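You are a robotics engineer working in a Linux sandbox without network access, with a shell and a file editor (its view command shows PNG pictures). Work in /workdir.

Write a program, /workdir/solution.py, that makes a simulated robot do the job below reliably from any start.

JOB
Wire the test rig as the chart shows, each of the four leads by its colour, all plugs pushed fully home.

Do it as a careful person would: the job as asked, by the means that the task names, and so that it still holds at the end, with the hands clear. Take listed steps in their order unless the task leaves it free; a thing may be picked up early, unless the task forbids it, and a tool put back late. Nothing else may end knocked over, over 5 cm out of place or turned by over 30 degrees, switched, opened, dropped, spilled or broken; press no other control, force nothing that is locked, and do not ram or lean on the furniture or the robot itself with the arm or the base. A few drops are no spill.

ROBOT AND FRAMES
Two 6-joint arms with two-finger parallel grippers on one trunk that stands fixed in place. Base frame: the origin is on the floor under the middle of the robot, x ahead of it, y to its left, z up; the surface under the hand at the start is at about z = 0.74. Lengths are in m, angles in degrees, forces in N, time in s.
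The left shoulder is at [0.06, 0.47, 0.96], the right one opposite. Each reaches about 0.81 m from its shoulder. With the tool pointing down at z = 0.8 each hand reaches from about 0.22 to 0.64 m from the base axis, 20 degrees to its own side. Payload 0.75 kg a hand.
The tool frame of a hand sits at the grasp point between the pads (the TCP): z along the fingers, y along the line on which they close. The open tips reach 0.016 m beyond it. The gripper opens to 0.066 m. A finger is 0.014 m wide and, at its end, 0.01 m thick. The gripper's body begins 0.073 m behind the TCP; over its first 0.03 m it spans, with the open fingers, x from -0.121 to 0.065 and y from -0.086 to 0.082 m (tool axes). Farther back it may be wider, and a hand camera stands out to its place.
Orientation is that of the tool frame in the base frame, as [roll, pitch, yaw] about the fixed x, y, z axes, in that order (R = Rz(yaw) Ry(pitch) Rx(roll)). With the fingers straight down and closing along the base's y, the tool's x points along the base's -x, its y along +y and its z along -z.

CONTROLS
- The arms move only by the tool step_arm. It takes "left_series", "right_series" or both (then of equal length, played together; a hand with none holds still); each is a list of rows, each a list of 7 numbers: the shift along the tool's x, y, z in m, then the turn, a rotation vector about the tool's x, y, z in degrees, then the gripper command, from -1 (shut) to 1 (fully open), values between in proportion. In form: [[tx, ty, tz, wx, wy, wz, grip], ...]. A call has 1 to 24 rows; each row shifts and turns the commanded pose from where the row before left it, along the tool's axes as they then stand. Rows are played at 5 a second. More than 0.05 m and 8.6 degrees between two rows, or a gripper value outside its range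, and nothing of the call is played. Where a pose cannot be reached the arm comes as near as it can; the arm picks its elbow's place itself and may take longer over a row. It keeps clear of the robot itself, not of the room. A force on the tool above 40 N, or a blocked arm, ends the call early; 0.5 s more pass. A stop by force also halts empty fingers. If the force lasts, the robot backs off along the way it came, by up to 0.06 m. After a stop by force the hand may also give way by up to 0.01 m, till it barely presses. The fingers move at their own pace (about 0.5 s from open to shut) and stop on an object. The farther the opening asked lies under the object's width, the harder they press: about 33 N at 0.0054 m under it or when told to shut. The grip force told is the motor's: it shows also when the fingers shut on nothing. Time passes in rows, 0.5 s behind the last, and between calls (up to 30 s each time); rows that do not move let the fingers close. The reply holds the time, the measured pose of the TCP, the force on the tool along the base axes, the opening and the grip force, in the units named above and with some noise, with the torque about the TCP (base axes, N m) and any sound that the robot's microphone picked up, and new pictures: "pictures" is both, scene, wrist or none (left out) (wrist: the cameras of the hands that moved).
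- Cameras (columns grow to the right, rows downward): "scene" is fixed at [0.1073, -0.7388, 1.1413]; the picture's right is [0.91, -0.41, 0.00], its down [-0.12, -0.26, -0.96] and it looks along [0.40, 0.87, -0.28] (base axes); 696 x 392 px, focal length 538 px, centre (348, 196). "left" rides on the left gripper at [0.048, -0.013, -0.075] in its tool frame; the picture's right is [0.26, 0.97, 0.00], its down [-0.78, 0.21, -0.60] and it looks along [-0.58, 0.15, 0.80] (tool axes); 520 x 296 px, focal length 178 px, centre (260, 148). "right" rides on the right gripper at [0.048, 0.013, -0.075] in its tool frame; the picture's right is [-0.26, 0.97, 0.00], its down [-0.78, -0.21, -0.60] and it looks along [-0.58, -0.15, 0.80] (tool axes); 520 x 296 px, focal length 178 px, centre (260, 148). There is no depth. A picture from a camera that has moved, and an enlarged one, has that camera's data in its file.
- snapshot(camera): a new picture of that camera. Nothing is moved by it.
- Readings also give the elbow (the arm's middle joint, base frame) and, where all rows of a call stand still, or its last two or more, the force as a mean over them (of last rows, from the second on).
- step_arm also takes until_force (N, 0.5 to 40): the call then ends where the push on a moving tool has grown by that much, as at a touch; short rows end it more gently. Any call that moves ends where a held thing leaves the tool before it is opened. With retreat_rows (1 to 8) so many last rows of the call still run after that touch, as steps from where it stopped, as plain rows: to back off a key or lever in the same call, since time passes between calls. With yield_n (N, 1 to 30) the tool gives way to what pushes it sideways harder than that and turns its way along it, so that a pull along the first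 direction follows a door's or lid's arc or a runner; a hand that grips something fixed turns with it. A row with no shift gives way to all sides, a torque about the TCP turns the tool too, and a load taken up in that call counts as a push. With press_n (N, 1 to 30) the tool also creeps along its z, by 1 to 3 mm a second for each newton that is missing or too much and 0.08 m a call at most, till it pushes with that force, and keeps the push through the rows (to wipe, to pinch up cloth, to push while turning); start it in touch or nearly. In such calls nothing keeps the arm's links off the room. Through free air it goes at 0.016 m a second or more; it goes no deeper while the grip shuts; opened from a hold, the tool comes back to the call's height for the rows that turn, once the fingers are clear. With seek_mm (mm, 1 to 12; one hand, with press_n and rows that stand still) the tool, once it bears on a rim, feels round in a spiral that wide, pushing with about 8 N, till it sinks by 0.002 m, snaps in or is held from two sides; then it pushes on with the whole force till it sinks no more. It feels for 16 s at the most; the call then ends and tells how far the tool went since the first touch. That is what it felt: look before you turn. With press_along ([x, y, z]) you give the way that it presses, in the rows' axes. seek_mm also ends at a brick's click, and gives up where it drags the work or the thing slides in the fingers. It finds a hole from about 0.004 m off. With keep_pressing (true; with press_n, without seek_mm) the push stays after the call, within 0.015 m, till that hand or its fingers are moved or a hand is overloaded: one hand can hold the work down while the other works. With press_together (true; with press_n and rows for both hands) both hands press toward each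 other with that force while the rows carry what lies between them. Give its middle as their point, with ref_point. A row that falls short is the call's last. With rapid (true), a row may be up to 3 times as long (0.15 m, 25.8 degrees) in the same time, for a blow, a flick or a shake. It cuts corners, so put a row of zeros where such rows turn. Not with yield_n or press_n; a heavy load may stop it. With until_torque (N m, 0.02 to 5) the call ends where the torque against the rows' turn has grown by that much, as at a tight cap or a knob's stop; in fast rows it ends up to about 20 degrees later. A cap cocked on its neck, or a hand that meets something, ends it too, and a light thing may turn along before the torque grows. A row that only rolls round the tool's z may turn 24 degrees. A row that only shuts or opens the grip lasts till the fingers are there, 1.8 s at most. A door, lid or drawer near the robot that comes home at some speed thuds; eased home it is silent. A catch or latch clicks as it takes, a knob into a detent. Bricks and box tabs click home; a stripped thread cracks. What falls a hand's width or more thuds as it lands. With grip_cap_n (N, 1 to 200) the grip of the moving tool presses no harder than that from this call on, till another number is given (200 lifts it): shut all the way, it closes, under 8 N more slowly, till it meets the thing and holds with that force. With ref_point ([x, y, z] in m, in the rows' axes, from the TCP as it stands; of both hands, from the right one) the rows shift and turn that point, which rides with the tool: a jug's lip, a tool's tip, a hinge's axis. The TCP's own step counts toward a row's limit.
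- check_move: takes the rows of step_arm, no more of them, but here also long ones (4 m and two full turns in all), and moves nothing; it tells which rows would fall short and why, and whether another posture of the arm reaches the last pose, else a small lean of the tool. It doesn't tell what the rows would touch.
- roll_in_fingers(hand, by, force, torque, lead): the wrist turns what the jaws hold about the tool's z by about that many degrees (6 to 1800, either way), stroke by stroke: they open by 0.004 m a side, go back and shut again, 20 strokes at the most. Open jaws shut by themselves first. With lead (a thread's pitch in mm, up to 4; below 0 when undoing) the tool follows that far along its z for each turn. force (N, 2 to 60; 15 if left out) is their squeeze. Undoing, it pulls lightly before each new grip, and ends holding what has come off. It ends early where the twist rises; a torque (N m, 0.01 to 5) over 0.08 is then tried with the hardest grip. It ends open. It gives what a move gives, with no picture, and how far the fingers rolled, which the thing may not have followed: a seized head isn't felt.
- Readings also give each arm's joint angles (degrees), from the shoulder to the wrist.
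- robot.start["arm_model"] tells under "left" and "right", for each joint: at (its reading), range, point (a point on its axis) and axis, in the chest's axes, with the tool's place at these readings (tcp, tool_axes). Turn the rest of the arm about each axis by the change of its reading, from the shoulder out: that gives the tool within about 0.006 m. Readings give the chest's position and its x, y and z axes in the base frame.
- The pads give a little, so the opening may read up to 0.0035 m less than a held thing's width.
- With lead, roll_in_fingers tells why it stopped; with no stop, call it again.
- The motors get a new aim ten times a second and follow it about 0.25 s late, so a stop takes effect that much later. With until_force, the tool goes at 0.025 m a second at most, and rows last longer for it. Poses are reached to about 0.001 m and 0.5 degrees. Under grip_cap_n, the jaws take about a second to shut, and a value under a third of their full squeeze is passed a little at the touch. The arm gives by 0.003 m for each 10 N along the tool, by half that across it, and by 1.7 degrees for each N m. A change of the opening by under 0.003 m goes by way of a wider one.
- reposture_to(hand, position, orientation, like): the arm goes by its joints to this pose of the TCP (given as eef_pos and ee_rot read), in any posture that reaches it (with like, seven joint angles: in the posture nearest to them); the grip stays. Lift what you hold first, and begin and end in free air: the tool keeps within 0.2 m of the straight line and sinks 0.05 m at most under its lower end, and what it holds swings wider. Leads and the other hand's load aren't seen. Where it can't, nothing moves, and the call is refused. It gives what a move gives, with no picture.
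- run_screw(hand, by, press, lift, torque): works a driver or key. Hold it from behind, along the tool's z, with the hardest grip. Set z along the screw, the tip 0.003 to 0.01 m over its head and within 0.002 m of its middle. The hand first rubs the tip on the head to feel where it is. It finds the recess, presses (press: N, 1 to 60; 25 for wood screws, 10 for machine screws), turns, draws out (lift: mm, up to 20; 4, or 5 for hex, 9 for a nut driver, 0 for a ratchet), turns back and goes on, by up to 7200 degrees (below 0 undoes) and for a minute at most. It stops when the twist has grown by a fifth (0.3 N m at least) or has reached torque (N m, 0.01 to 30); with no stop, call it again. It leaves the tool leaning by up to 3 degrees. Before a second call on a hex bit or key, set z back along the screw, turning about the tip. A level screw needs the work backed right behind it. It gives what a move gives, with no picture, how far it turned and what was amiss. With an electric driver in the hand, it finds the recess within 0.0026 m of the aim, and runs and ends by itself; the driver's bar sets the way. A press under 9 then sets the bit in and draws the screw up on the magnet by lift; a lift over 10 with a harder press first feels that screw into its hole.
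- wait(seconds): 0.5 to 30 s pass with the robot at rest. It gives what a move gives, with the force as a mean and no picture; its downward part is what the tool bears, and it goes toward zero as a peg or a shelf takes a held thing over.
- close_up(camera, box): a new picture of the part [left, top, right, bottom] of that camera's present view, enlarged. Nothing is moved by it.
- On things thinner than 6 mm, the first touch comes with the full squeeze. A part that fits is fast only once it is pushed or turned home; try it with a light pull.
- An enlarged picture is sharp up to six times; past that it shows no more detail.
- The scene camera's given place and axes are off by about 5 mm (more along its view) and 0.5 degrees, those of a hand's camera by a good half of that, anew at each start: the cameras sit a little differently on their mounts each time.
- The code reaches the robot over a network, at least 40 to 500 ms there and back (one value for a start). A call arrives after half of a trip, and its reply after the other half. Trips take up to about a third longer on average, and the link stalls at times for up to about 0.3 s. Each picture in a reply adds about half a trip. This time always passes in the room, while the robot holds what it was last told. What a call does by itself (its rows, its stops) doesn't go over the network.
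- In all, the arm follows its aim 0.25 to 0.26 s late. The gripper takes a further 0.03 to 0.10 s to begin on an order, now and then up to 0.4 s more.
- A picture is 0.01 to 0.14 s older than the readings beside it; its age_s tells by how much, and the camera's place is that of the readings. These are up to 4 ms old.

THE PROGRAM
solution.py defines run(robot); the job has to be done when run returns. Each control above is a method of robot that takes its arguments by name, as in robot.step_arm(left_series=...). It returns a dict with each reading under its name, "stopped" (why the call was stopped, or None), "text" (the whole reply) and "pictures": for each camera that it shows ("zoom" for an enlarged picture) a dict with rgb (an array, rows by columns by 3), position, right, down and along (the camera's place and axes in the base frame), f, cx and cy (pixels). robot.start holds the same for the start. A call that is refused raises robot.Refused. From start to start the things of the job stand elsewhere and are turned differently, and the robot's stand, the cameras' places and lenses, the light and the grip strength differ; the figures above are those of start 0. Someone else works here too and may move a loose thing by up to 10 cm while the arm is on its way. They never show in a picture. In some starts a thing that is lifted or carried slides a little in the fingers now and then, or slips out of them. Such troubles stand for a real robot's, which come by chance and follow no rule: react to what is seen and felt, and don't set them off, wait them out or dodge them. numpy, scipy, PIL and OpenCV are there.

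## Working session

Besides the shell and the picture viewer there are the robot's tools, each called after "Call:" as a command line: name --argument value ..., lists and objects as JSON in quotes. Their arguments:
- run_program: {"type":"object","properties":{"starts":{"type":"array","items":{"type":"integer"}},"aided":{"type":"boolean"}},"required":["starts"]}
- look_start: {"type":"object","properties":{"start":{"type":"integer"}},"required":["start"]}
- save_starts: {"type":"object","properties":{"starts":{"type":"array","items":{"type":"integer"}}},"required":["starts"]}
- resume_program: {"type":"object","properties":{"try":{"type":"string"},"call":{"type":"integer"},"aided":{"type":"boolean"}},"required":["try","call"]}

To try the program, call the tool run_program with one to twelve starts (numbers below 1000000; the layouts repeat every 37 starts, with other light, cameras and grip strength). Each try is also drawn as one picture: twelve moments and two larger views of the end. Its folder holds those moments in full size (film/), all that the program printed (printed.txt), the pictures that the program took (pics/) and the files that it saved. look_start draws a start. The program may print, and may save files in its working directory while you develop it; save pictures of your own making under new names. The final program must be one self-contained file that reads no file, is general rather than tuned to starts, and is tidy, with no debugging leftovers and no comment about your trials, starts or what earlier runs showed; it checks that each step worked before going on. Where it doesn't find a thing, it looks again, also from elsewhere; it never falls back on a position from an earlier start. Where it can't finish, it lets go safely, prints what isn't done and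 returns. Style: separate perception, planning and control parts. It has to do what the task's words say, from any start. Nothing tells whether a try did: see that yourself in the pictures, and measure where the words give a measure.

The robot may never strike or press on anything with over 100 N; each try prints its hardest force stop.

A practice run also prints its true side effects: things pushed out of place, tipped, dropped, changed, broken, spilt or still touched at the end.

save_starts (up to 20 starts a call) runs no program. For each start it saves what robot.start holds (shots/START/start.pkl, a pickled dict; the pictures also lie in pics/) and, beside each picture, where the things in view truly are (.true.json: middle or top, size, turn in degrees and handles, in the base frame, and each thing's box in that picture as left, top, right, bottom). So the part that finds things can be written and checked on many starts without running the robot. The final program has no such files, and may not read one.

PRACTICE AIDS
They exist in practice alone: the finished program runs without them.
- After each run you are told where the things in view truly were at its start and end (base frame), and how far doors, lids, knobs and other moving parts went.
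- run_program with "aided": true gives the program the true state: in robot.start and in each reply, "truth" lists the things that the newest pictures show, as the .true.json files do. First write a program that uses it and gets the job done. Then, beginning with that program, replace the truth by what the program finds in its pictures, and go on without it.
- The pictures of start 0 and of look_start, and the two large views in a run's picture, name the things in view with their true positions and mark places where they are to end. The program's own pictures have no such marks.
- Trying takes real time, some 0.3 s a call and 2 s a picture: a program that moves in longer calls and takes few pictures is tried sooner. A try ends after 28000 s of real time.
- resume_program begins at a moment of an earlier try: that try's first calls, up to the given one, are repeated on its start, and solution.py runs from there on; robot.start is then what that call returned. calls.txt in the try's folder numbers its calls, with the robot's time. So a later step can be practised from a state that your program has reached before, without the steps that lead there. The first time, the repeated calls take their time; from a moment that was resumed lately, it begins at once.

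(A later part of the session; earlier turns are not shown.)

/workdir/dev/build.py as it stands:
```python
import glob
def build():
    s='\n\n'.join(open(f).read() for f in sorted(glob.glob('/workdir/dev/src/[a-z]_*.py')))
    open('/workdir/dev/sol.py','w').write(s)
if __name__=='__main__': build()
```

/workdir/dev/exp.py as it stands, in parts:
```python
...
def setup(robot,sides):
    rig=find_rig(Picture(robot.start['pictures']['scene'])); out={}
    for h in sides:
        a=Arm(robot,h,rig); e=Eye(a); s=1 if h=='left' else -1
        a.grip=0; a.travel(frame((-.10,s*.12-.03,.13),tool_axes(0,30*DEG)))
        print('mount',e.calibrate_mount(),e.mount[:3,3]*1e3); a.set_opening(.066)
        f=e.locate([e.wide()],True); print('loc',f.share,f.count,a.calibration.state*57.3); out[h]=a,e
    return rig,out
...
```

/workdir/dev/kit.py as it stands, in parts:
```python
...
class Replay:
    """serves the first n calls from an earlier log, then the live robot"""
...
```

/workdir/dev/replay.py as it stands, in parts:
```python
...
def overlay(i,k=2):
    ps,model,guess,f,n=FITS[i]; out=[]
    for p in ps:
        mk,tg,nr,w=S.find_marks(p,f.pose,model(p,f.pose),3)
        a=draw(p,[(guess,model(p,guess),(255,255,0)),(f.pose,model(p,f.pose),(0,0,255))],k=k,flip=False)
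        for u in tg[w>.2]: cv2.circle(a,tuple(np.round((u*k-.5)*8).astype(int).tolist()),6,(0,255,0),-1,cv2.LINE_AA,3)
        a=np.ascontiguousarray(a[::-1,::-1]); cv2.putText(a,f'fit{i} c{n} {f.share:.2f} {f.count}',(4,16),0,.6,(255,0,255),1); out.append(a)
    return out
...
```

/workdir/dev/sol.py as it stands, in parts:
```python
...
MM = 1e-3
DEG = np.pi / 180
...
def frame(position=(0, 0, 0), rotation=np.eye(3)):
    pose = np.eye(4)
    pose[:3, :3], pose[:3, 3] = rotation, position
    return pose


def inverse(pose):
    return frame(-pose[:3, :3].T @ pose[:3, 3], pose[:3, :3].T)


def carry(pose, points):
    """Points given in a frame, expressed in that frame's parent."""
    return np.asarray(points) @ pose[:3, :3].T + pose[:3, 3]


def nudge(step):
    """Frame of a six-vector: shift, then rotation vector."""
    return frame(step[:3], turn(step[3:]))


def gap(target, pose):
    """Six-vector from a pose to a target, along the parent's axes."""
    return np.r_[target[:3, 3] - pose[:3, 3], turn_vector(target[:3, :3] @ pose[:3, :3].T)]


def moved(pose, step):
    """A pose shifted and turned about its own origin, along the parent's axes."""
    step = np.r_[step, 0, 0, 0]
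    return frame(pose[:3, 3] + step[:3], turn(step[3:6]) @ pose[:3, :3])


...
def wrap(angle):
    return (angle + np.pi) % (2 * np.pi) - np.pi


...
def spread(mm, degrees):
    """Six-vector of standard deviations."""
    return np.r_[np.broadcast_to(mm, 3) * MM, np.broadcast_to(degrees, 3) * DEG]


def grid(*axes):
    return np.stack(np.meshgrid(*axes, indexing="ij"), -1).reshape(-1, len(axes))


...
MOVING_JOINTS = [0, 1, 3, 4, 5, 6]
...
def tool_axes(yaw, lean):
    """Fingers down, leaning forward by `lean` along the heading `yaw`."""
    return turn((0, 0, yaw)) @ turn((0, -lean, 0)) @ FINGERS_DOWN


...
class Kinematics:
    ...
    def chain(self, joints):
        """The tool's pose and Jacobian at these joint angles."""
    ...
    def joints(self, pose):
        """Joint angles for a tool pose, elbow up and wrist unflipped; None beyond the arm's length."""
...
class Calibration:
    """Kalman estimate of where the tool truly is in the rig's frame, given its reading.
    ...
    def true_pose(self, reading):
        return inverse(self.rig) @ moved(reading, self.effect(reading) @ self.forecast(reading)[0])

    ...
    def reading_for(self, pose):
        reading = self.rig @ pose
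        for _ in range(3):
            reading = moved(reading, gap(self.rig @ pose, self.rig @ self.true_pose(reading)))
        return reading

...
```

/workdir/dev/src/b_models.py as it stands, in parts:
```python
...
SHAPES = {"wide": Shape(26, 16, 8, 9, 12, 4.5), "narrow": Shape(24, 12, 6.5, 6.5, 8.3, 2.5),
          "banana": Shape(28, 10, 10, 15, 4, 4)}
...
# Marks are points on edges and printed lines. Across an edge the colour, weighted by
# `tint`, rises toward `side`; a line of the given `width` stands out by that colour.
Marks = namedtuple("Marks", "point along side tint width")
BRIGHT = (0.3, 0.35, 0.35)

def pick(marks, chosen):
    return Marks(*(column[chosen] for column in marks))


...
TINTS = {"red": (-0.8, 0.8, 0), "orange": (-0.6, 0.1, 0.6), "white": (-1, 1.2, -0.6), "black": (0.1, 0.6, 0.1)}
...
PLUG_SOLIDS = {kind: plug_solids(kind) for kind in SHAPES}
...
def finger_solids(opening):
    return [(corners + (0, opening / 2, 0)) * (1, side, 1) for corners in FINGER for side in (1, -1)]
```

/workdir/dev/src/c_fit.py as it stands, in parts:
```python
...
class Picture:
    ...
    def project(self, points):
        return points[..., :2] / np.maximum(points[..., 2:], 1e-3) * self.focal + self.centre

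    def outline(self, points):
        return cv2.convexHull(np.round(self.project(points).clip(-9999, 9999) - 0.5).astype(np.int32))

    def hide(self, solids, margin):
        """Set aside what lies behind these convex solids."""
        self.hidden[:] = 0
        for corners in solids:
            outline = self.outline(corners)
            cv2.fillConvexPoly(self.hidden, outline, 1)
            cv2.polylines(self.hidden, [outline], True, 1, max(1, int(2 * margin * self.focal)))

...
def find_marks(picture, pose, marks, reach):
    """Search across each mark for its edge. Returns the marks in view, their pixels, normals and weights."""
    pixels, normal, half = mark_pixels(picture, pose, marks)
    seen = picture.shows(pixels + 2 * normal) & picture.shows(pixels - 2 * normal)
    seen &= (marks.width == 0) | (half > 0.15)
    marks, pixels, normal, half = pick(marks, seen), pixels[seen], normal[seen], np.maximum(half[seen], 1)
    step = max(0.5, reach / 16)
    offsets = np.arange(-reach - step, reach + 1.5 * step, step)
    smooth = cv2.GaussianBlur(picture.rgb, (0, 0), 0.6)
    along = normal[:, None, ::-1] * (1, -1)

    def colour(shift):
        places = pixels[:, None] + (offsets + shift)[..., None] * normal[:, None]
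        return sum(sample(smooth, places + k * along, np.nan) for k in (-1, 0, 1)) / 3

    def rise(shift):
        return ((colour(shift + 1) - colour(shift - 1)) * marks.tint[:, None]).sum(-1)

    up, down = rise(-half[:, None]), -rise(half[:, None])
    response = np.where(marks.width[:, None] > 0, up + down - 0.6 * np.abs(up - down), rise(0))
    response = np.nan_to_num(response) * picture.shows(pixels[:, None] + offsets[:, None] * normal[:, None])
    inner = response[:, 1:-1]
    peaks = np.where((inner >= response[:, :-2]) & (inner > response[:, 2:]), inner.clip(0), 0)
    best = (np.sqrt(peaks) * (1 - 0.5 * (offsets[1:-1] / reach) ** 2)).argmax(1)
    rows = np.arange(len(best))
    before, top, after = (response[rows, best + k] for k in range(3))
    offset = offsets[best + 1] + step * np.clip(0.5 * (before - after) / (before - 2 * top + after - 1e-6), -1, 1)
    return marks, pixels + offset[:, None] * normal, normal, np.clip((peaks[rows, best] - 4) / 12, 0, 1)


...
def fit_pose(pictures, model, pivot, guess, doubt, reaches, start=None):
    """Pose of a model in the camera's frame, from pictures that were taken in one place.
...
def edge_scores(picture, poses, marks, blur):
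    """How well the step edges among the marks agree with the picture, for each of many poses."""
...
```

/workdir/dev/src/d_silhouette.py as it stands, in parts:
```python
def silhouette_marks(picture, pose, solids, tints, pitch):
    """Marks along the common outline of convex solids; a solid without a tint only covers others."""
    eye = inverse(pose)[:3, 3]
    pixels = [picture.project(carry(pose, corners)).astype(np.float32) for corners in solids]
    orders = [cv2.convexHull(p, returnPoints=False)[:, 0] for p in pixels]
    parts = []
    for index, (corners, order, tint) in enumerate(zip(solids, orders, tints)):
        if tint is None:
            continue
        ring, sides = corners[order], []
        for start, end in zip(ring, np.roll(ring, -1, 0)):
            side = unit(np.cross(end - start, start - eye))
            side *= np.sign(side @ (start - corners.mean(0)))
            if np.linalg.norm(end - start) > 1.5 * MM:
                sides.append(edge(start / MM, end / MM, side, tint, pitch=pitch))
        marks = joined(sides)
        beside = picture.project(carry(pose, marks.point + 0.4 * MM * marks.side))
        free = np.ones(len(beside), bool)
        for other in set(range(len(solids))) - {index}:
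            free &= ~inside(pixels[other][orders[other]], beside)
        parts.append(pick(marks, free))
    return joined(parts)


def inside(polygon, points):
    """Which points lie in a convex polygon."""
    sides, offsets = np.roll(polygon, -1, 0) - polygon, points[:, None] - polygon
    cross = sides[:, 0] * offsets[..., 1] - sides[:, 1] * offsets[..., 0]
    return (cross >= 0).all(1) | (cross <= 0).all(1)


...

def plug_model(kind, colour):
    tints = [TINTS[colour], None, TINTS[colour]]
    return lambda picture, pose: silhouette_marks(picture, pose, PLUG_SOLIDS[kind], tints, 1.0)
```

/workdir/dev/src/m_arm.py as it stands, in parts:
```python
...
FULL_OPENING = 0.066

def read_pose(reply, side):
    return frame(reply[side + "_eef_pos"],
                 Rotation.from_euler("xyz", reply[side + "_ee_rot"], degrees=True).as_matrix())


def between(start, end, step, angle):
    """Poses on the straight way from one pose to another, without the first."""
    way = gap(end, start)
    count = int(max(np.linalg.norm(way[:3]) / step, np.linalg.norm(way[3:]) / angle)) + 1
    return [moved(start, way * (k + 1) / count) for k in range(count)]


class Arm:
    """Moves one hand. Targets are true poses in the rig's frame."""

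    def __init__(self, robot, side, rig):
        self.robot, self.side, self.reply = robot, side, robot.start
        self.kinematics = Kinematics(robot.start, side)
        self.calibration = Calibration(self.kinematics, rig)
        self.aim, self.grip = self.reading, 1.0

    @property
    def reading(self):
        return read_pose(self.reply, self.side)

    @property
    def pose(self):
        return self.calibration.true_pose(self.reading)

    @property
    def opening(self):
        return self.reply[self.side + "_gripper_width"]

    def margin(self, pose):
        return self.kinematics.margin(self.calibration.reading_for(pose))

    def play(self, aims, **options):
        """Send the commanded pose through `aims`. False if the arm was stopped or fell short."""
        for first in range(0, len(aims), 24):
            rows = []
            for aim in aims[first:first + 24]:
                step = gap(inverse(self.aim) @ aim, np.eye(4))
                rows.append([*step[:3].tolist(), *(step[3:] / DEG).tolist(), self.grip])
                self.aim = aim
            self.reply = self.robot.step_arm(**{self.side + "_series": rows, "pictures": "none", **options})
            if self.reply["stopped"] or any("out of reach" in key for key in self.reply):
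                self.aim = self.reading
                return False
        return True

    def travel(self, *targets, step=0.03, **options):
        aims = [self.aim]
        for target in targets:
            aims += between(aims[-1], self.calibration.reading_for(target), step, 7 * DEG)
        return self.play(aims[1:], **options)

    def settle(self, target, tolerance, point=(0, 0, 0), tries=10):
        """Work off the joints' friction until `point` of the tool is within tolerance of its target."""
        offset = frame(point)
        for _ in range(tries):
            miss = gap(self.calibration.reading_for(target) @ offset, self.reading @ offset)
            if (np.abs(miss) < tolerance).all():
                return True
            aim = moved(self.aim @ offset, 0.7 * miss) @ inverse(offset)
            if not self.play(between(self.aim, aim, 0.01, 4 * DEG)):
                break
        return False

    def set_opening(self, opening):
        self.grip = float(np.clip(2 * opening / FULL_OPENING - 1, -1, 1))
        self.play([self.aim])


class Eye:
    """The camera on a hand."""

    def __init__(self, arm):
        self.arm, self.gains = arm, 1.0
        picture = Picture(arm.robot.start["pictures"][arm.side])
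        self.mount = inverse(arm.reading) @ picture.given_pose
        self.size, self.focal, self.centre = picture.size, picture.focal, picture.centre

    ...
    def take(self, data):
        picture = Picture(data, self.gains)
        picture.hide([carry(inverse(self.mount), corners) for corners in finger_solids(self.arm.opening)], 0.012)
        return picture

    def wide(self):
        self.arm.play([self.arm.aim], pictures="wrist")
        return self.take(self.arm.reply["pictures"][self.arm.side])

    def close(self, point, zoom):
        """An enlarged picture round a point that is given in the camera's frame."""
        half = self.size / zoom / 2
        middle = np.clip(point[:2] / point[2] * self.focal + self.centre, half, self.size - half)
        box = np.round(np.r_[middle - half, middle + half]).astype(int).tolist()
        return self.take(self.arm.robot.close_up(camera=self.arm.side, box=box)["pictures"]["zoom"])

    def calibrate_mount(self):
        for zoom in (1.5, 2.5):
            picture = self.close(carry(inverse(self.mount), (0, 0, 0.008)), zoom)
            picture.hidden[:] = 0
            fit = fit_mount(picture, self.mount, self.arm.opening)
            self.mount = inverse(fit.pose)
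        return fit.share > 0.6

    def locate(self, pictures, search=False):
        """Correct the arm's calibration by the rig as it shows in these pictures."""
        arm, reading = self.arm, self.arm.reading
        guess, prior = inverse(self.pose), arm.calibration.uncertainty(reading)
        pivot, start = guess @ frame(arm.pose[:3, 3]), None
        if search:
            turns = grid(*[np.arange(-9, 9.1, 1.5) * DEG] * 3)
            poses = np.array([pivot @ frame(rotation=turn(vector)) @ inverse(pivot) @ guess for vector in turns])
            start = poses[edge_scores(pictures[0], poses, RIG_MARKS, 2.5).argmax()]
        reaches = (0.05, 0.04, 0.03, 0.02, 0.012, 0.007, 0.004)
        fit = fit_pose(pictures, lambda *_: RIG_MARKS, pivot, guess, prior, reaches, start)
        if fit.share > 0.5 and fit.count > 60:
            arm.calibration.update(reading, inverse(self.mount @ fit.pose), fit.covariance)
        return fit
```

View /workdir/view/g.png

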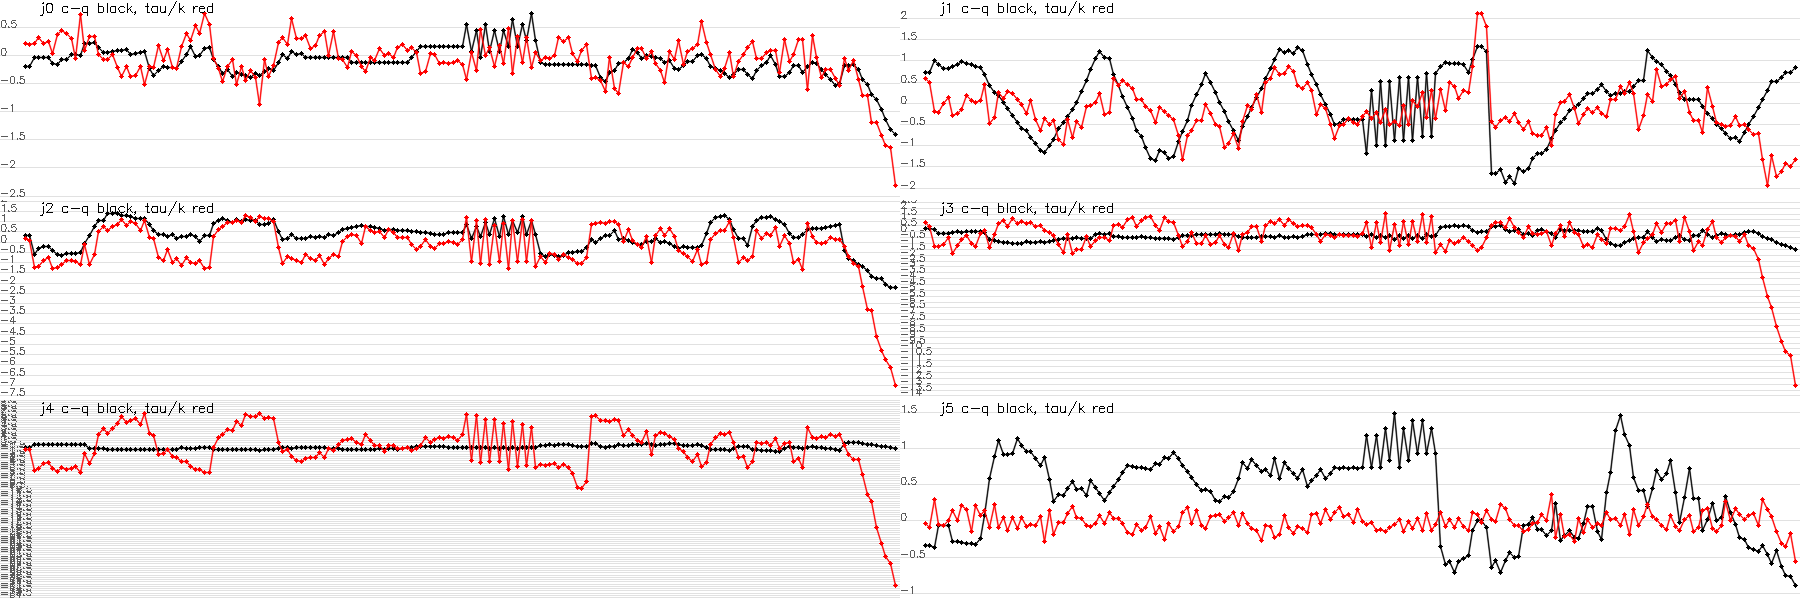

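```bash
cd /workdir/dev/src; python - <<'E'
s=open('m_arm.py').read()
i=s.index('class Arm:'); j=s.index('class Eye:')
s=s[:i]+'''class Arm:
    """Moves one hand. Targets are true poses in the rig's frame."""

    # How far a joint's command runs ahead before friction lets the joint follow.
    SLACK = np.array([0.15, 0.8, 0.45, 0.22, 0.22, 0.3]) * DEG

    def __init__(self, robot, side, rig):
        self.robot, self.side = robot, side
        self.kinematics = Kinematics(robot.start, side)
        self.calibration = Calibration(self.kinematics, rig)
        self.take(robot.start)
        self.aim, self.grip, self.lead = self.reading, 1.0, np.zeros(6)

    def take(self, reply):
        self.reply = reply
        self.joints = np.array(reply[self.side + "_joint angles"])[MOVING_JOINTS] * DEG
        self.reading, self.jacobian = self.kinematics.chain(self.joints)
        self.opening = reply[self.side + "_gripper_width"]
        self.force = np.array(reply[self.side + "_contact_force"])

    @property
    def pose(self):
        return self.calibration.true_pose(self.reading)

    def margin(self, pose):
        return self.kinematics.margin(self.calibration.reading_for(pose))

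    def play(self, aims, **options):
        """Send the commanded pose through `aims`. False if the arm was stopped or fell short."""
        for first in range(0, len(aims), 24):
            rows, path, before = [], [self.aim] + aims[first:first + 24], self.joints
            for aim in path[1:]:
                step = gap(inverse(self.aim) @ aim, np.eye(4))
                rows.append([*step[:3].tolist(), *(step[3:] / DEG).tolist(), self.grip])
                self.aim = aim
            self.take(self.robot.step_arm(**{self.side + "_series": rows, "pictures": "none", **options}))
            if self.reply["stopped"] or any("out of reach" in key for key in self.reply):
                self.aim, self.lead = self.reading, np.zeros(6)
                return False
            self.track_slack(path, self.joints - before)
        return True

    def track_slack(self, path, went):
        commands = [joints for joints in map(self.kinematics.joints, path) if joints is not None]
        steps = wrap(np.diff(commands, axis=0)) if len(commands) > 1 else np.zeros((1, 6))
        for step in steps:
            self.lead = np.clip(self.lead + step, -self.SLACK, self.SLACK)
        if len(steps) == 1:
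            sliding = (went * steps[0] > 0) & (np.abs(went) > 0.15 * DEG) & (np.abs(went) > 0.5 * np.abs(steps[0]))
            self.lead = np.where(sliding, np.sign(went) * self.SLACK, self.lead)

    def travel(self, *targets, step=0.03, **options):
        aims = [self.aim]
        for target in targets:
            aims += between(aims[-1], self.calibration.reading_for(target), step, 7 * DEG)
        return self.play(aims[1:], **options)

    def miss(self, target, tip):
        """From the frame `tip` on the tool to where it is with the tool at `target`."""
        return gap(target @ tip, self.pose @ tip)

    def correct(self, miss, tolerance, tip, **options):
        """One small move in joint space that takes up the slack and spares joints a reversal."""
        jacobian = self.jacobian.copy()
        jacobian[:3] += np.cross(jacobian[3:].T, self.reading[:3, :3] @ tip[:3, 3]).T
        rows, wanted = jacobian / tolerance[:, None], (miss.reshape(2, 3) @ self.calibration.rig[:3, :3].T).ravel()
        freedom = np.full(6, 4 * DEG)
        for _ in range(3):
            step = np.linalg.solve(rows.T @ rows + np.diag(freedom ** -2), rows.T @ (wanted / tolerance))
            take_up = np.sign(step) * self.SLACK - self.lead
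            freedom = np.where(np.abs(step) < 0.2 * np.abs(take_up), 1e-5, freedom)
        step = step + np.where(freedom > 1e-5, take_up, 0)
        commanded = self.kinematics.joints(self.aim)
        if commanded is None:
            return False
        aim = moved(self.aim, gap(self.kinematics.chain(commanded + step)[0], self.kinematics.chain(commanded)[0]))
        return self.play(between(self.aim, aim, 0.04, 8 * DEG), **options)

    def settle(self, target, tolerance, tip=np.eye(4), tries=8):
        """Work off the joints' friction until the frame `tip` on the tool is within tolerance."""
        for _ in range(tries):
            miss = self.miss(target, tip)
            if (np.abs(miss) < tolerance).all():
                return True
            if not self.correct(0.85 * miss, tolerance, tip):
                break
        return False

    def set_opening(self, opening):
        self.grip = float(np.clip(2 * opening / FULL_OPENING - 1, -1, 1))
        self.play([self.aim])


'''+s[j:]
i=s.index('def read_pose'); j=s.index('def between')
s=s[:i]+s[j:]
s=s.replace('''        picture.hide([carry(inverse(self.mount), corners) for corners in finger_solids(self.arm.opening)], 0.012)
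        return picture
''','''        return picture

    def mask(self, picture, solids, margin):
        picture.hide([carry(inverse(self.mount), corners) for corners in solids], margin)

    def fit_held(self, picture, held, kind, colour, search=False):
        """A held plug's pose on the tool."""
        self.mask(picture, finger_solids(self.arm.opening)[int(self.mount[1, 3] < 0)::2], 0.002)
        guess, model, start = inverse(self.mount) @ held, plug_model(kind, colour), None
        middle = guess @ frame((-SHAPES[kind].length / 2 * MM, 0, 0))
        if search:
            steps = grid(np.arange(-6, 6.1, 1) * MM, [0], np.arange(-4, 4.1, 0.5) * MM, [0], np.arange(-15, 16, 3) * DEG, [0])
            poses = np.array([middle @ nudge(step) @ inverse(middle) @ guess for step in steps])
            start = poses[edge_scores(picture, poses, model(picture, guess), 2.0).argmax()]
        fit = fit_pose([picture], model, middle, guess, spread((4, 0.5, 2.5), (1, 8, 1)), (0.025, 0.015, 0.01, 0.005), start)
        return fit._replace(pose=self.mount @ fit.pose)
''').replace('''    def locate(self, pictures, search=False):
        """Correct the arm's calibration by the rig as it shows in these pictures."""
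''','''    def locate(self, pictures, search=False, carried=()):
        """Correct the arm's calibration by the rig as it shows in these pictures."""
        for picture in pictures:
            self.mask(picture, finger_solids(self.arm.opening) + list(carried), 0.012)
''').replace("            picture.hidden[:] = 0\n","")
open('m_arm.py','w').write(s)
s=open('c_fit.py').read()
s=s.replace('''    seen &= (marks.width == 0) | (half > 0.15)
''','''    narrow_search = reach <= np.maximum(2.5, 2.2 * MM * picture.focal / carry(pose, marks.point)[:, 2])
    seen &= (marks.width == 0) | (half > 0.15) & narrow_search
''').replace('''        return ((colour(shift + 1) - colour(shift - 1)) * marks.tint[:, None]).sum(-1)
''','''        change = colour(shift + 1) - colour(shift - 1)
        return np.where(marks.tint.any(1)[:, None], (change * marks.tint[:, None]).sum(-1), np.abs(change).mean(-1))
''')
open('c_fit.py','w').write(s)
s=open('b_models.py').read()
s=s.replace('''stands out by that colour.''','''stands out by that colour.
# With the tint ANY every change of colour counts.''').replace("BRIGHT = (0.3, 0.35, 0.35)","BRIGHT, ANY = (0.3, 0.35, 0.35), (0, 0, 0)")
open('b_models.py','w').write(s)
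s=open('d_silhouette.py').read()
s=s.replace('''"""Marks along the common outline of convex solids; a solid without a tint only covers others."""''','''"""Marks along the outlines of convex solids, each of which covers those that follow it."""''').replace('''        if tint is None:
            continue
''','').replace("for other in set(range(len(solids))) - {index}:","for other in range(index):")
i=s.index('def plug_model')
s=s[:i]+'''def plug_model(kind, colour):
    body, nose, sleeve = PLUG_SOLIDS[kind]

    def model(picture, pose):
        marks = silhouette_marks(picture, pose, [sleeve, body, nose], [TINTS[colour]] * 2 + [ANY], 1.0)
        on_sleeve = marks.point[:, 0] < -(SHAPES[kind].length + 0.01) * MM
        over_body = inside(picture.outline(carry(pose, body))[:, 0], picture.project(carry(pose, marks.point)))
        return pick(marks, ~on_sleeve | ~over_body & (np.abs(marks.along[:, 0]) > 0.9))

    return model
'''
open('d_silhouette.py','w').write(s)
E
cd /workdir; python dev/build.py; cat > /tmp/b.py <<'E'
import sys,pickle; sys.path.insert(0,'dev')
import replay; from exp import *; from grid import grid as tile
R=replay.R=kit.Replay(None,'008',200,True); rig,o=setup(R,['right']); a,e=o['right']; L=R.log; ims=[]
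held=frame((-.006,0,.018),tool_axes(0,30*DEG).T)
for i,(n,arg,r) in enumerate(L):
    if n=='step_arm': a.take(r)
    elif i>20:
        f=e.fit_held(e.take(r['pictures']['zoom']),held,'wide','orange',True); print(i,round(f.share,2),f.count,gap(inverse(held)@f.pose,np.eye(4))*U,carry(inverse(held)@f.pose,(.009,0,0))*1e3,np.sqrt(np.diag(f.covariance))*U)
        if i in(23,58,96): ims+=[x[:,500:-140] if 0 else x[100:560,250:850] for x in replay.overlay(-1)]
tile(ims,3,'view/g.png')
E
python /tmp/b.py
```

```text
mount True [ 47.3  12.4 -77.3]
loc 0.9610169491525423 567 [ 0.5  0.3  0.1 -1.1 -3.2  1.6 -0.8 -0.2 -0.1 -0.1 -0.  -0.  -0.   0.4 -0.7  0. ]
23 0.71 73 [-0.2 -0.2  1.3  0.1 -3.9  0.2] [ 8.7 -0.3  1.8] [0.6 0.1 0.4 0.8 0.6 0.3]
34 0.74 76 [ 0.3 -0.3  1.3 -0.  -4.9  0.5] [ 9.2 -0.3  1.9] [0.6 0.2 0.4 0.9 0.6 0.4]
46 0.75 75 [ 0.3 -0.2  1.5 -0.  -6.3  1. ] [ 9.2 -0.2  2.4] [0.6 0.2 0.4 0.8 0.6 0.3]
58 0.78 79 [ 0.5 -0.1  1.8  0.1 -7.   1.3] [9.3 0.  2.8] [0.5 0.1 0.4 0.8 0.6 0.3]
71 0.69 69 [ 0.5 -0.4  0.9  0.2 -4.7  0.8] [ 9.4 -0.3  1.5] [0.6 0.1 0.4 0.9 0.6 0.3]
84 0.71 72 [ 1.1 -0.4 -1.2  0.1 -2.5  0.9] [10.  -0.3 -0.9] [0.5 0.1 0.4 0.8 0.5 0.3]
88 0.69 70 [ 1.  -0.3 -1.2  0.1 -2.5  1.1] [ 9.9 -0.2 -0.9] [0.5 0.1 0.4 0.8 0.5 0.3]
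92 0.67 68 [ 1.  -0.3 -1.2  0.  -2.5  1. ] [ 9.9 -0.3 -0.9] [0.5 0.1 0.4 0.8 0.5 0.4]
96 0.67 68 [ 1.  -0.4 -1.2  0.  -2.5  1. ] [ 9.9 -0.3 -0.9] [0.5 0.1 0.4 0.8 0.5 0.4]
100 0.67 68 [ 1.  -0.3 -1.1  0.1 -2.6  1. ] [ 9.9 -0.2 -0.9] [0.5 0.1 0.4 0.8 0.5 0.4]
```

View /workdir/view/g.png

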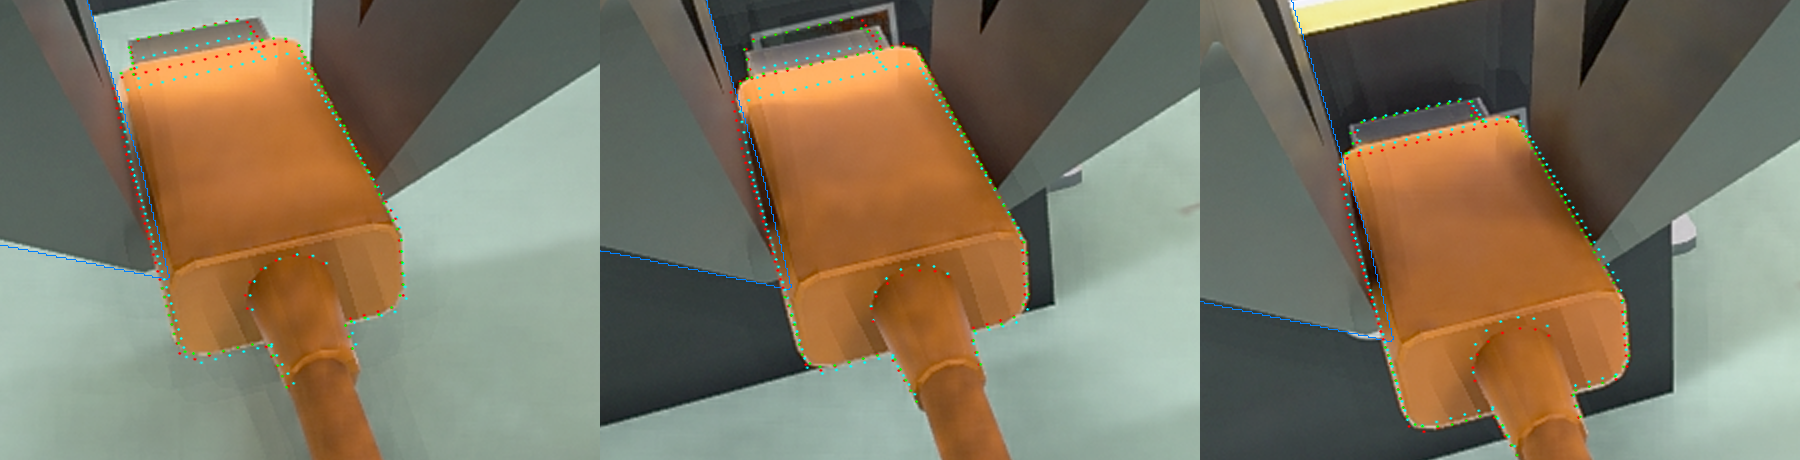

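```bash
cd /workdir/dev; ls -la . src; wc -l src/*.py *.py; cat src/a_geometry.py src/b_models.py
```

```text
.:
total 23900
drwxr-xr-x 4 agent agent     4096 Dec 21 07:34 .
drwxr-xr-x 8 agent agent     4096 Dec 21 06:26 ..
drwxr-xr-x 2 agent agent     4096 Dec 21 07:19 __pycache__
-rw-r--r-- 1 agent agent     3126 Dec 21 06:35 ba0.pkl
-rw-r--r-- 1 agent agent     2958 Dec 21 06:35 ba0.py
-rw-r--r-- 1 agent agent  2372175 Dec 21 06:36 ba1.pkl
-rw-r--r-- 1 agent agent     4119 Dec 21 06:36 ba1.py
-rw-r--r-- 1 agent agent  4057489 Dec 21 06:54 ba2.pkl
-rw-r--r-- 1 agent agent     3038 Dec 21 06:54 ba2.py
-rw-r--r-- 1 agent agent 17896041 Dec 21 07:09 ba3.pkl
-rw-r--r-- 1 agent agent     4159 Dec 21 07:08 ba3.py
-rw-r--r-- 1 agent agent      195 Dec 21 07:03 build.py
-rw-r--r-- 1 agent agent     3419 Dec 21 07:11 exp.py
-rw-r--r-- 1 agent agent      832 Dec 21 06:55 fing.py
-rw-r--r-- 1 agent agent     1037 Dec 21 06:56 fing2.py
-rw-r--r-- 1 agent agent     2474 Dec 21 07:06 fing3.py
-rw-r--r-- 1 agent agent      637 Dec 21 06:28 grid.py
-rw-r--r-- 1 agent agent     6008 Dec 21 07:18 kit.py
-rw-r--r-- 1 agent agent      485 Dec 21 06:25 mont.py
-rw-r--r-- 1 agent agent      838 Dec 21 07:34 plot.py
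-rw-r--r-- 1 agent agent     1286 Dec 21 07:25 replay.py
-rw-r--r-- 1 agent agent      908 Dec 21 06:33 show.py
-rw-r--r-- 1 agent agent    34923 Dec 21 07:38 sol.py
drwxr-xr-x 2 agent agent     4096 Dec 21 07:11 src
-rw-r--r-- 1 agent agent      712 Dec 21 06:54 stats.py
-rw-r--r-- 1 agent agent      900 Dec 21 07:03 viz.py

src:
total 52
drwxr-xr-x 2 agent agent 4096 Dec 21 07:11 .
drwxr-xr-x 4 agent agent 4096 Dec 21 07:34 ..
-rw-r--r-- 1 agent agent 2305 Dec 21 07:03 a_geometry.py
-rw-r--r-- 1 agent agent 7682 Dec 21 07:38 b_models.py
-rw-r--r-- 1 agent agent 8029 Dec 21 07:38 c_fit.py
-rw-r--r-- 1 agent agent 2582 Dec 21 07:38 d_silhouette.py
-rw-r--r-- 1 agent agent 5798 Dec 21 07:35 k_kinematics.py
-rw-r--r-- 1 agent agent 8517 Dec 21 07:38 m_arm.py
    83 src/a_geometry.py
   157 src/b_models.py
   144 src/c_fit.py
    53 src/d_silhouette.py
   117 src/k_kinematics.py
   173 src/m_arm.py
    45 ba0.py
    63 ba1.py
    44 ba2.py
    56 ba3.py
     5 build.py
    49 exp.py
    14 fing.py
    12 fing2.py
    42 fing3.py
    12 grid.py
   117 kit.py
     9 mont.py
    11 plot.py
    25 replay.py
    20 show.py
   737 sol.py
    14 stats.py
    16 viz.py
  2018 total
"""Wire the test rig: pick up each plug, steer it to its socket by sight and push it home.

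Parts: geometry, models of the things, perception, planning, control, and the job itself.
Lengths are in metres and angles in radians unless a name or comment says otherwise.
"""
from collections import namedtuple

import cv2
import numpy as np
from scipy.spatial.transform import Rotation

MM = 1e-3
DEG = np.pi / 180
HANDS = ("left", "right")


# ======================================================================================
# Geometry
# ======================================================================================

def turn(vector):
    """Rotation matrix of a rotation vector."""
    return cv2.Rodrigues(np.array(vector, float))[0]


def turn_vector(matrix):
    return Rotation.from_matrix(matrix[:3, :3]).as_rotvec()


def frame(position=(0, 0, 0), rotation=np.eye(3)):
    pose = np.eye(4)
    pose[:3, :3], pose[:3, 3] = rotation, position
    return pose


def inverse(pose):
    return frame(-pose[:3, :3].T @ pose[:3, 3], pose[:3, :3].T)


def carry(pose, points):
    """Points given in a frame, expressed in that frame's parent."""
    return np.asarray(points) @ pose[:3, :3].T + pose[:3, 3]


def nudge(step):
    """Frame of a six-vector: shift, then rotation vector."""
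    return frame(step[:3], turn(step[3:]))


def gap(target, pose):
    """Six-vector from a pose to a target, along the parent's axes."""
    return np.r_[target[:3, 3] - pose[:3, 3], turn_vector(target[:3, :3] @ pose[:3, :3].T)]


def moved(pose, step):
    """A pose shifted and turned about its own origin, along the parent's axes."""
    step = np.r_[step, 0, 0, 0]
    return frame(pose[:3, 3] + step[:3], turn(step[3:6]) @ pose[:3, :3])


def flat(x, y, z, yaw):
    return frame((x, y, z), turn((0, 0, yaw)))


def heading(pose):
    return np.arctan2(pose[1, 0], pose[0, 0])


def wrap(angle):
    return (angle + np.pi) % (2 * np.pi) - np.pi


def unit(vectors):
    return vectors / (np.linalg.norm(vectors, axis=-1, keepdims=True) + 1e-12)


def spread(mm, degrees):
    """Six-vector of standard deviations."""
    return np.r_[np.broadcast_to(mm, 3) * MM, np.broadcast_to(degrees, 3) * DEG]


def grid(*axes):
    return np.stack(np.meshgrid(*axes, indexing="ij"), -1).reshape(-1, len(axes))
# ======================================================================================
# Models of the things (sizes in mm)
# ======================================================================================

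# The rig's frame lies on the bench under the middle of the supply's front: x into the
# devices, y to the left, z up. A plug's frame lies in its shoulder, x along its nose.
BENCH_Z = 0.74
SOCKET_Z = 40
Device = namedtuple("Device", "y width height depth")
DEVICES = {"jig": Device(145, 84, 56, 99), "supply": Device(0, 130, 66, 127),
           "meter": Device(-146, 84, 56, 65), "phone": Device(-275, 64, 45, 139)}
Socket = namedtuple("Socket", "device y kind")
SOCKETS = {"BOOT JIG +": Socket("jig", 20, "banana"), "BOOT JIG -": Socket("jig", -20, "banana"),
           "DC SUPPLY +": Socket("supply", 44, "banana"), "DC SUPPLY -": Socket("supply", 4, "banana"),
           "DC SUPPLY USB": Socket("supply", -40, "wide"), "METER IN": Socket("meter", 20, "narrow"),
           "METER OUT": Socket("meter", -20, "wide"), "PHONE PORT": Socket("phone", 0, "narrow")}
CHART = {"red": ("BOOT JIG +", "DC SUPPLY +"), "black": ("BOOT JIG -", "DC SUPPLY -"),
         "white": ("DC SUPPLY USB", "METER IN"), "orange": ("METER OUT", "PHONE PORT")}

# Printed strokes under a socket, by the last word of its name: y0, z0, y1, z1.
STROKES = {
    "+": [(0, 20.5, 0, 23), (0, 26, 0, 28.5), (1.5, 24.5, 4, 24.5), (-1.5, 24.5, -4, 24.5)],
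    "-": [(-4.8, 23.8, 4.8, 23.8)],
    "USB": [(12.2, 22, 12.2, 28), (6.2, 22, 6.2, 28), (-6, 20, -6, 28), (10.3, 20.1, 8.1, 20.1),
            (1.5, 27.7, -1.5, 27.7), (1.5, 20.2, -1.5, 20.2), (-7.5, 27.7, -10, 27.7), (-7.5, 20.2, -10, 20.2)],
    "IN": [(5.1, 19.5, 5.1, 28), (1.4, 19.5, 1.4, 24), (-5, 23.5, -5, 28), (0.2, 27, -3.8, 20.5)],
    "OUT": [(12.4, 22, 12.4, 25.5), (5.4, 22, 5.4, 25.5), (2.2, 22, 2.2, 28), (-3.8, 22, -3.8, 26),
            (-9.5, 19.5, -9.5, 26), (10, 27.6, 8, 27.6), (10, 19.8, 8, 19.8), (0.3, 19.8, -1.9, 19.8),
            (-6.5, 27.4, -8, 27.4), (-11, 27.4, -13, 27.4)],
    "PORT": []}
OUTLINES = {"wide": (14.0, 6.35), "narrow": (10.2, 4.35)}
RING_RADII = (7.7, 2.8)

Shape = namedtuple("Shape", "length width height nose nose_width nose_height")
SHAPES = {"wide": Shape(26, 16, 8, 9, 12, 4.5), "narrow": Shape(24, 12, 6.5, 6.5, 8.3, 2.5),
          "banana": Shape(28, 10, 10, 15, 4, 4)}
SLEEVE = 8

# Marks are points on edges and printed lines. Across an edge the colour, weighted by
# `tint`, rises toward `side`; a line of the given `width` stands out by that colour.
# With the tint ANY every change of colour counts.
Marks = namedtuple("Marks", "point along side tint width")
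BRIGHT, ANY = (0.3, 0.35, 0.35), (0, 0, 0)


def pick(marks, chosen):
    return Marks(*(column[chosen] for column in marks))


def joined(parts):
    return Marks(*(np.concatenate(column) for column in zip(*parts)))


def edge(start, end, side, tint=BRIGHT, width=0.0, pitch=3.0):
    start, end = np.array(start, float), np.array(end, float)
    count = max(2, int(np.linalg.norm(end - start) / pitch))
    share = (np.arange(count)[:, None] + 0.5) / count
    return Marks((start + share * (end - start)) * MM,
                 *(np.tile(np.array(v, float), (count, 1)) for v in (unit(end - start), side, tint)),
                 np.full(count, width * MM))


def stroke(y0, z0, y1, z1, width):
    return edge((0, y0, z0), (0, y1, z1), unit(np.array([0, z0 - z1, y1 - y0], float)), width=width, pitch=1.5)


def socket_pose(name):
    socket = SOCKETS[name]
    return frame(np.array([0, DEVICES[socket.device].y + socket.y, SOCKET_Z]) * MM)


def socket_marks(name):
    y, kind = socket_pose(name)[1, 3] / MM, SOCKETS[name].kind
    parts = [stroke(y + y0, z0, y + y1, z1, 2.1) for y0, z0, y1, z1 in STROKES[name.split()[-1]]]
    if kind == "banana":
        for radius in RING_RADII:
            ends = np.linspace(0, 2 * np.pi, int(3 + 2 * radius))
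            ys, zs = y + 1.01 * radius * np.cos(ends), SOCKET_Z + 1.01 * radius * np.sin(ends)
            parts += [stroke(ys[i], zs[i], ys[i + 1], zs[i + 1], 0.8) for i in range(len(ends) - 1)]
    else:
        w, h = np.array(OUTLINES[kind]) / 2
        for sign in (-1, 1):
            parts.append(stroke(y - w + 1, SOCKET_Z + sign * h, y + w - 1, SOCKET_Z + sign * h, 0.8))
            parts.append(stroke(y + sign * w, SOCKET_Z - h + 1, y + sign * w, SOCKET_Z + h - 1, 0.8))
    return parts


def device_marks(name):
    y, width, height, _ = DEVICES[name]
    if name == "phone":
        pink = (-0.8, 0.8, 0)
        parts = [edge((1.5, y - 25, 44.8), (1.5, y + 25, 44.8), (0, 0, 1), pink),
                 edge((0.6, y - 25, 35.6), (0.6, y + 25, 35.6), (0, 0, -1), pink),
                 edge((0.7, y - 25, 3.2), (0.7, y + 25, 3.2), (0, 0, -1))]
        for sign in (-1, 1):
            parts += [edge((1, y + sign * 25.5, 4), (1, y + sign * 25.5, 30), (0, sign, 0)),
                      edge((6, y + sign * 28, 0), (6, y + sign * 45, 0), (0, 0, -1), (-0.5, 1, 0))]
        return parts
    tint = {"jig": (0, 0.3, 0.7), "supply": BRIGHT, "meter": (0.4, 0.6, 0)}[name]
    left, right = y + width / 2, y - width / 2
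    return [edge((0, left, height), (0, right, height), (0, 0, 1), tint),
            edge((0, left, 0), (0, right, 0), (0, 0, -1)),
            edge((0, left, 0), (0, left, height), (0, 1, 0), tint),
            edge((0, right, 0), (0, right, height), (0, -1, 0), tint)]


def rig_marks(devices=tuple(DEVICES)):
    return joined([part for name in devices for part in device_marks(name)]
                  + [part for name, socket in SOCKETS.items() if socket.device in devices
                     for part in socket_marks(name)])


RIG_MARKS = rig_marks()

# Colour weights that rise from a lead's colour to the mat, its shadows and the dark panels.
TINTS = {"red": (-0.8, 0.8, 0), "orange": (-0.6, 0.1, 0.6), "white": (-1, 1.2, -0.6), "black": (0.1, 0.6, 0.1)}
MAT = np.array([160.0, 195.0, 168.0])


def prism(section, back, front, taper=1.0):
    return np.array([(x, y * k, z * k) for x, k in ((back, 1), (front, taper)) for y, z in section]) * MM


def round_section(width, sides):
    angles = (np.arange(sides) + 0.5) * 2 * np.pi / sides
    return np.c_[np.cos(angles), np.sin(angles)] * width / 2 / np.cos(np.pi / sides)


def box_section(width, height, bevel):
    w, h = width / 2, height / 2
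    return [(sy * y, sz * z) for sy in (-1, 1) for sz in (-1, 1) for y, z in ((w, h - bevel), (w - bevel, h))]


def plug_solids(kind):
    """Corners of a plug's body, nose and cable sleeve."""
    shape = SHAPES[kind]
    if kind == "banana":
        body, nose = round_section(shape.width, 8), round_section(shape.nose_width, 8)
    else:
        body = box_section(shape.width, shape.height, 0.4)
        nose = box_section(shape.nose_width, shape.nose_height, 0.3)
    return (prism(body, -shape.length, 0), prism(nose, 0, shape.nose, 0.9),
            prism(round_section(6, 8), -shape.length, -shape.length - SLEEVE, 0.7))


PLUG_SOLIDS = {kind: plug_solids(kind) for kind in SHAPES}

# A finger as convex solids in the tool's frame, y counted outward from its gripping edge.
FINGER = [np.array(corners) * MM for corners in (
    [(-1.6, 0, 15.3), (8.9, 0, 15.3), (-30.6, 8.3, -60), (-30.6, 25, -60), (15.6, 4.4, -25), (15.6, 21.7, -25)],
    [(x, y, z) for y in (7, 27.5)
     for x, z in ((22, -58), (27, -52), (27, -46), (22, -40), (17, -39), (-7, -35), (-7, -65))],
    [(x, y, z) for x, z, outer in ((25, -70, 23.5), (17, -49, 27.5), (-17, -70, 23.5)) for y in (8, outer)])]


def finger_solids(opening):
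    return [(corners + (0, opening / 2, 0)) * (1, side, 1) for corners in FINGER for side in (1, -1)]
```

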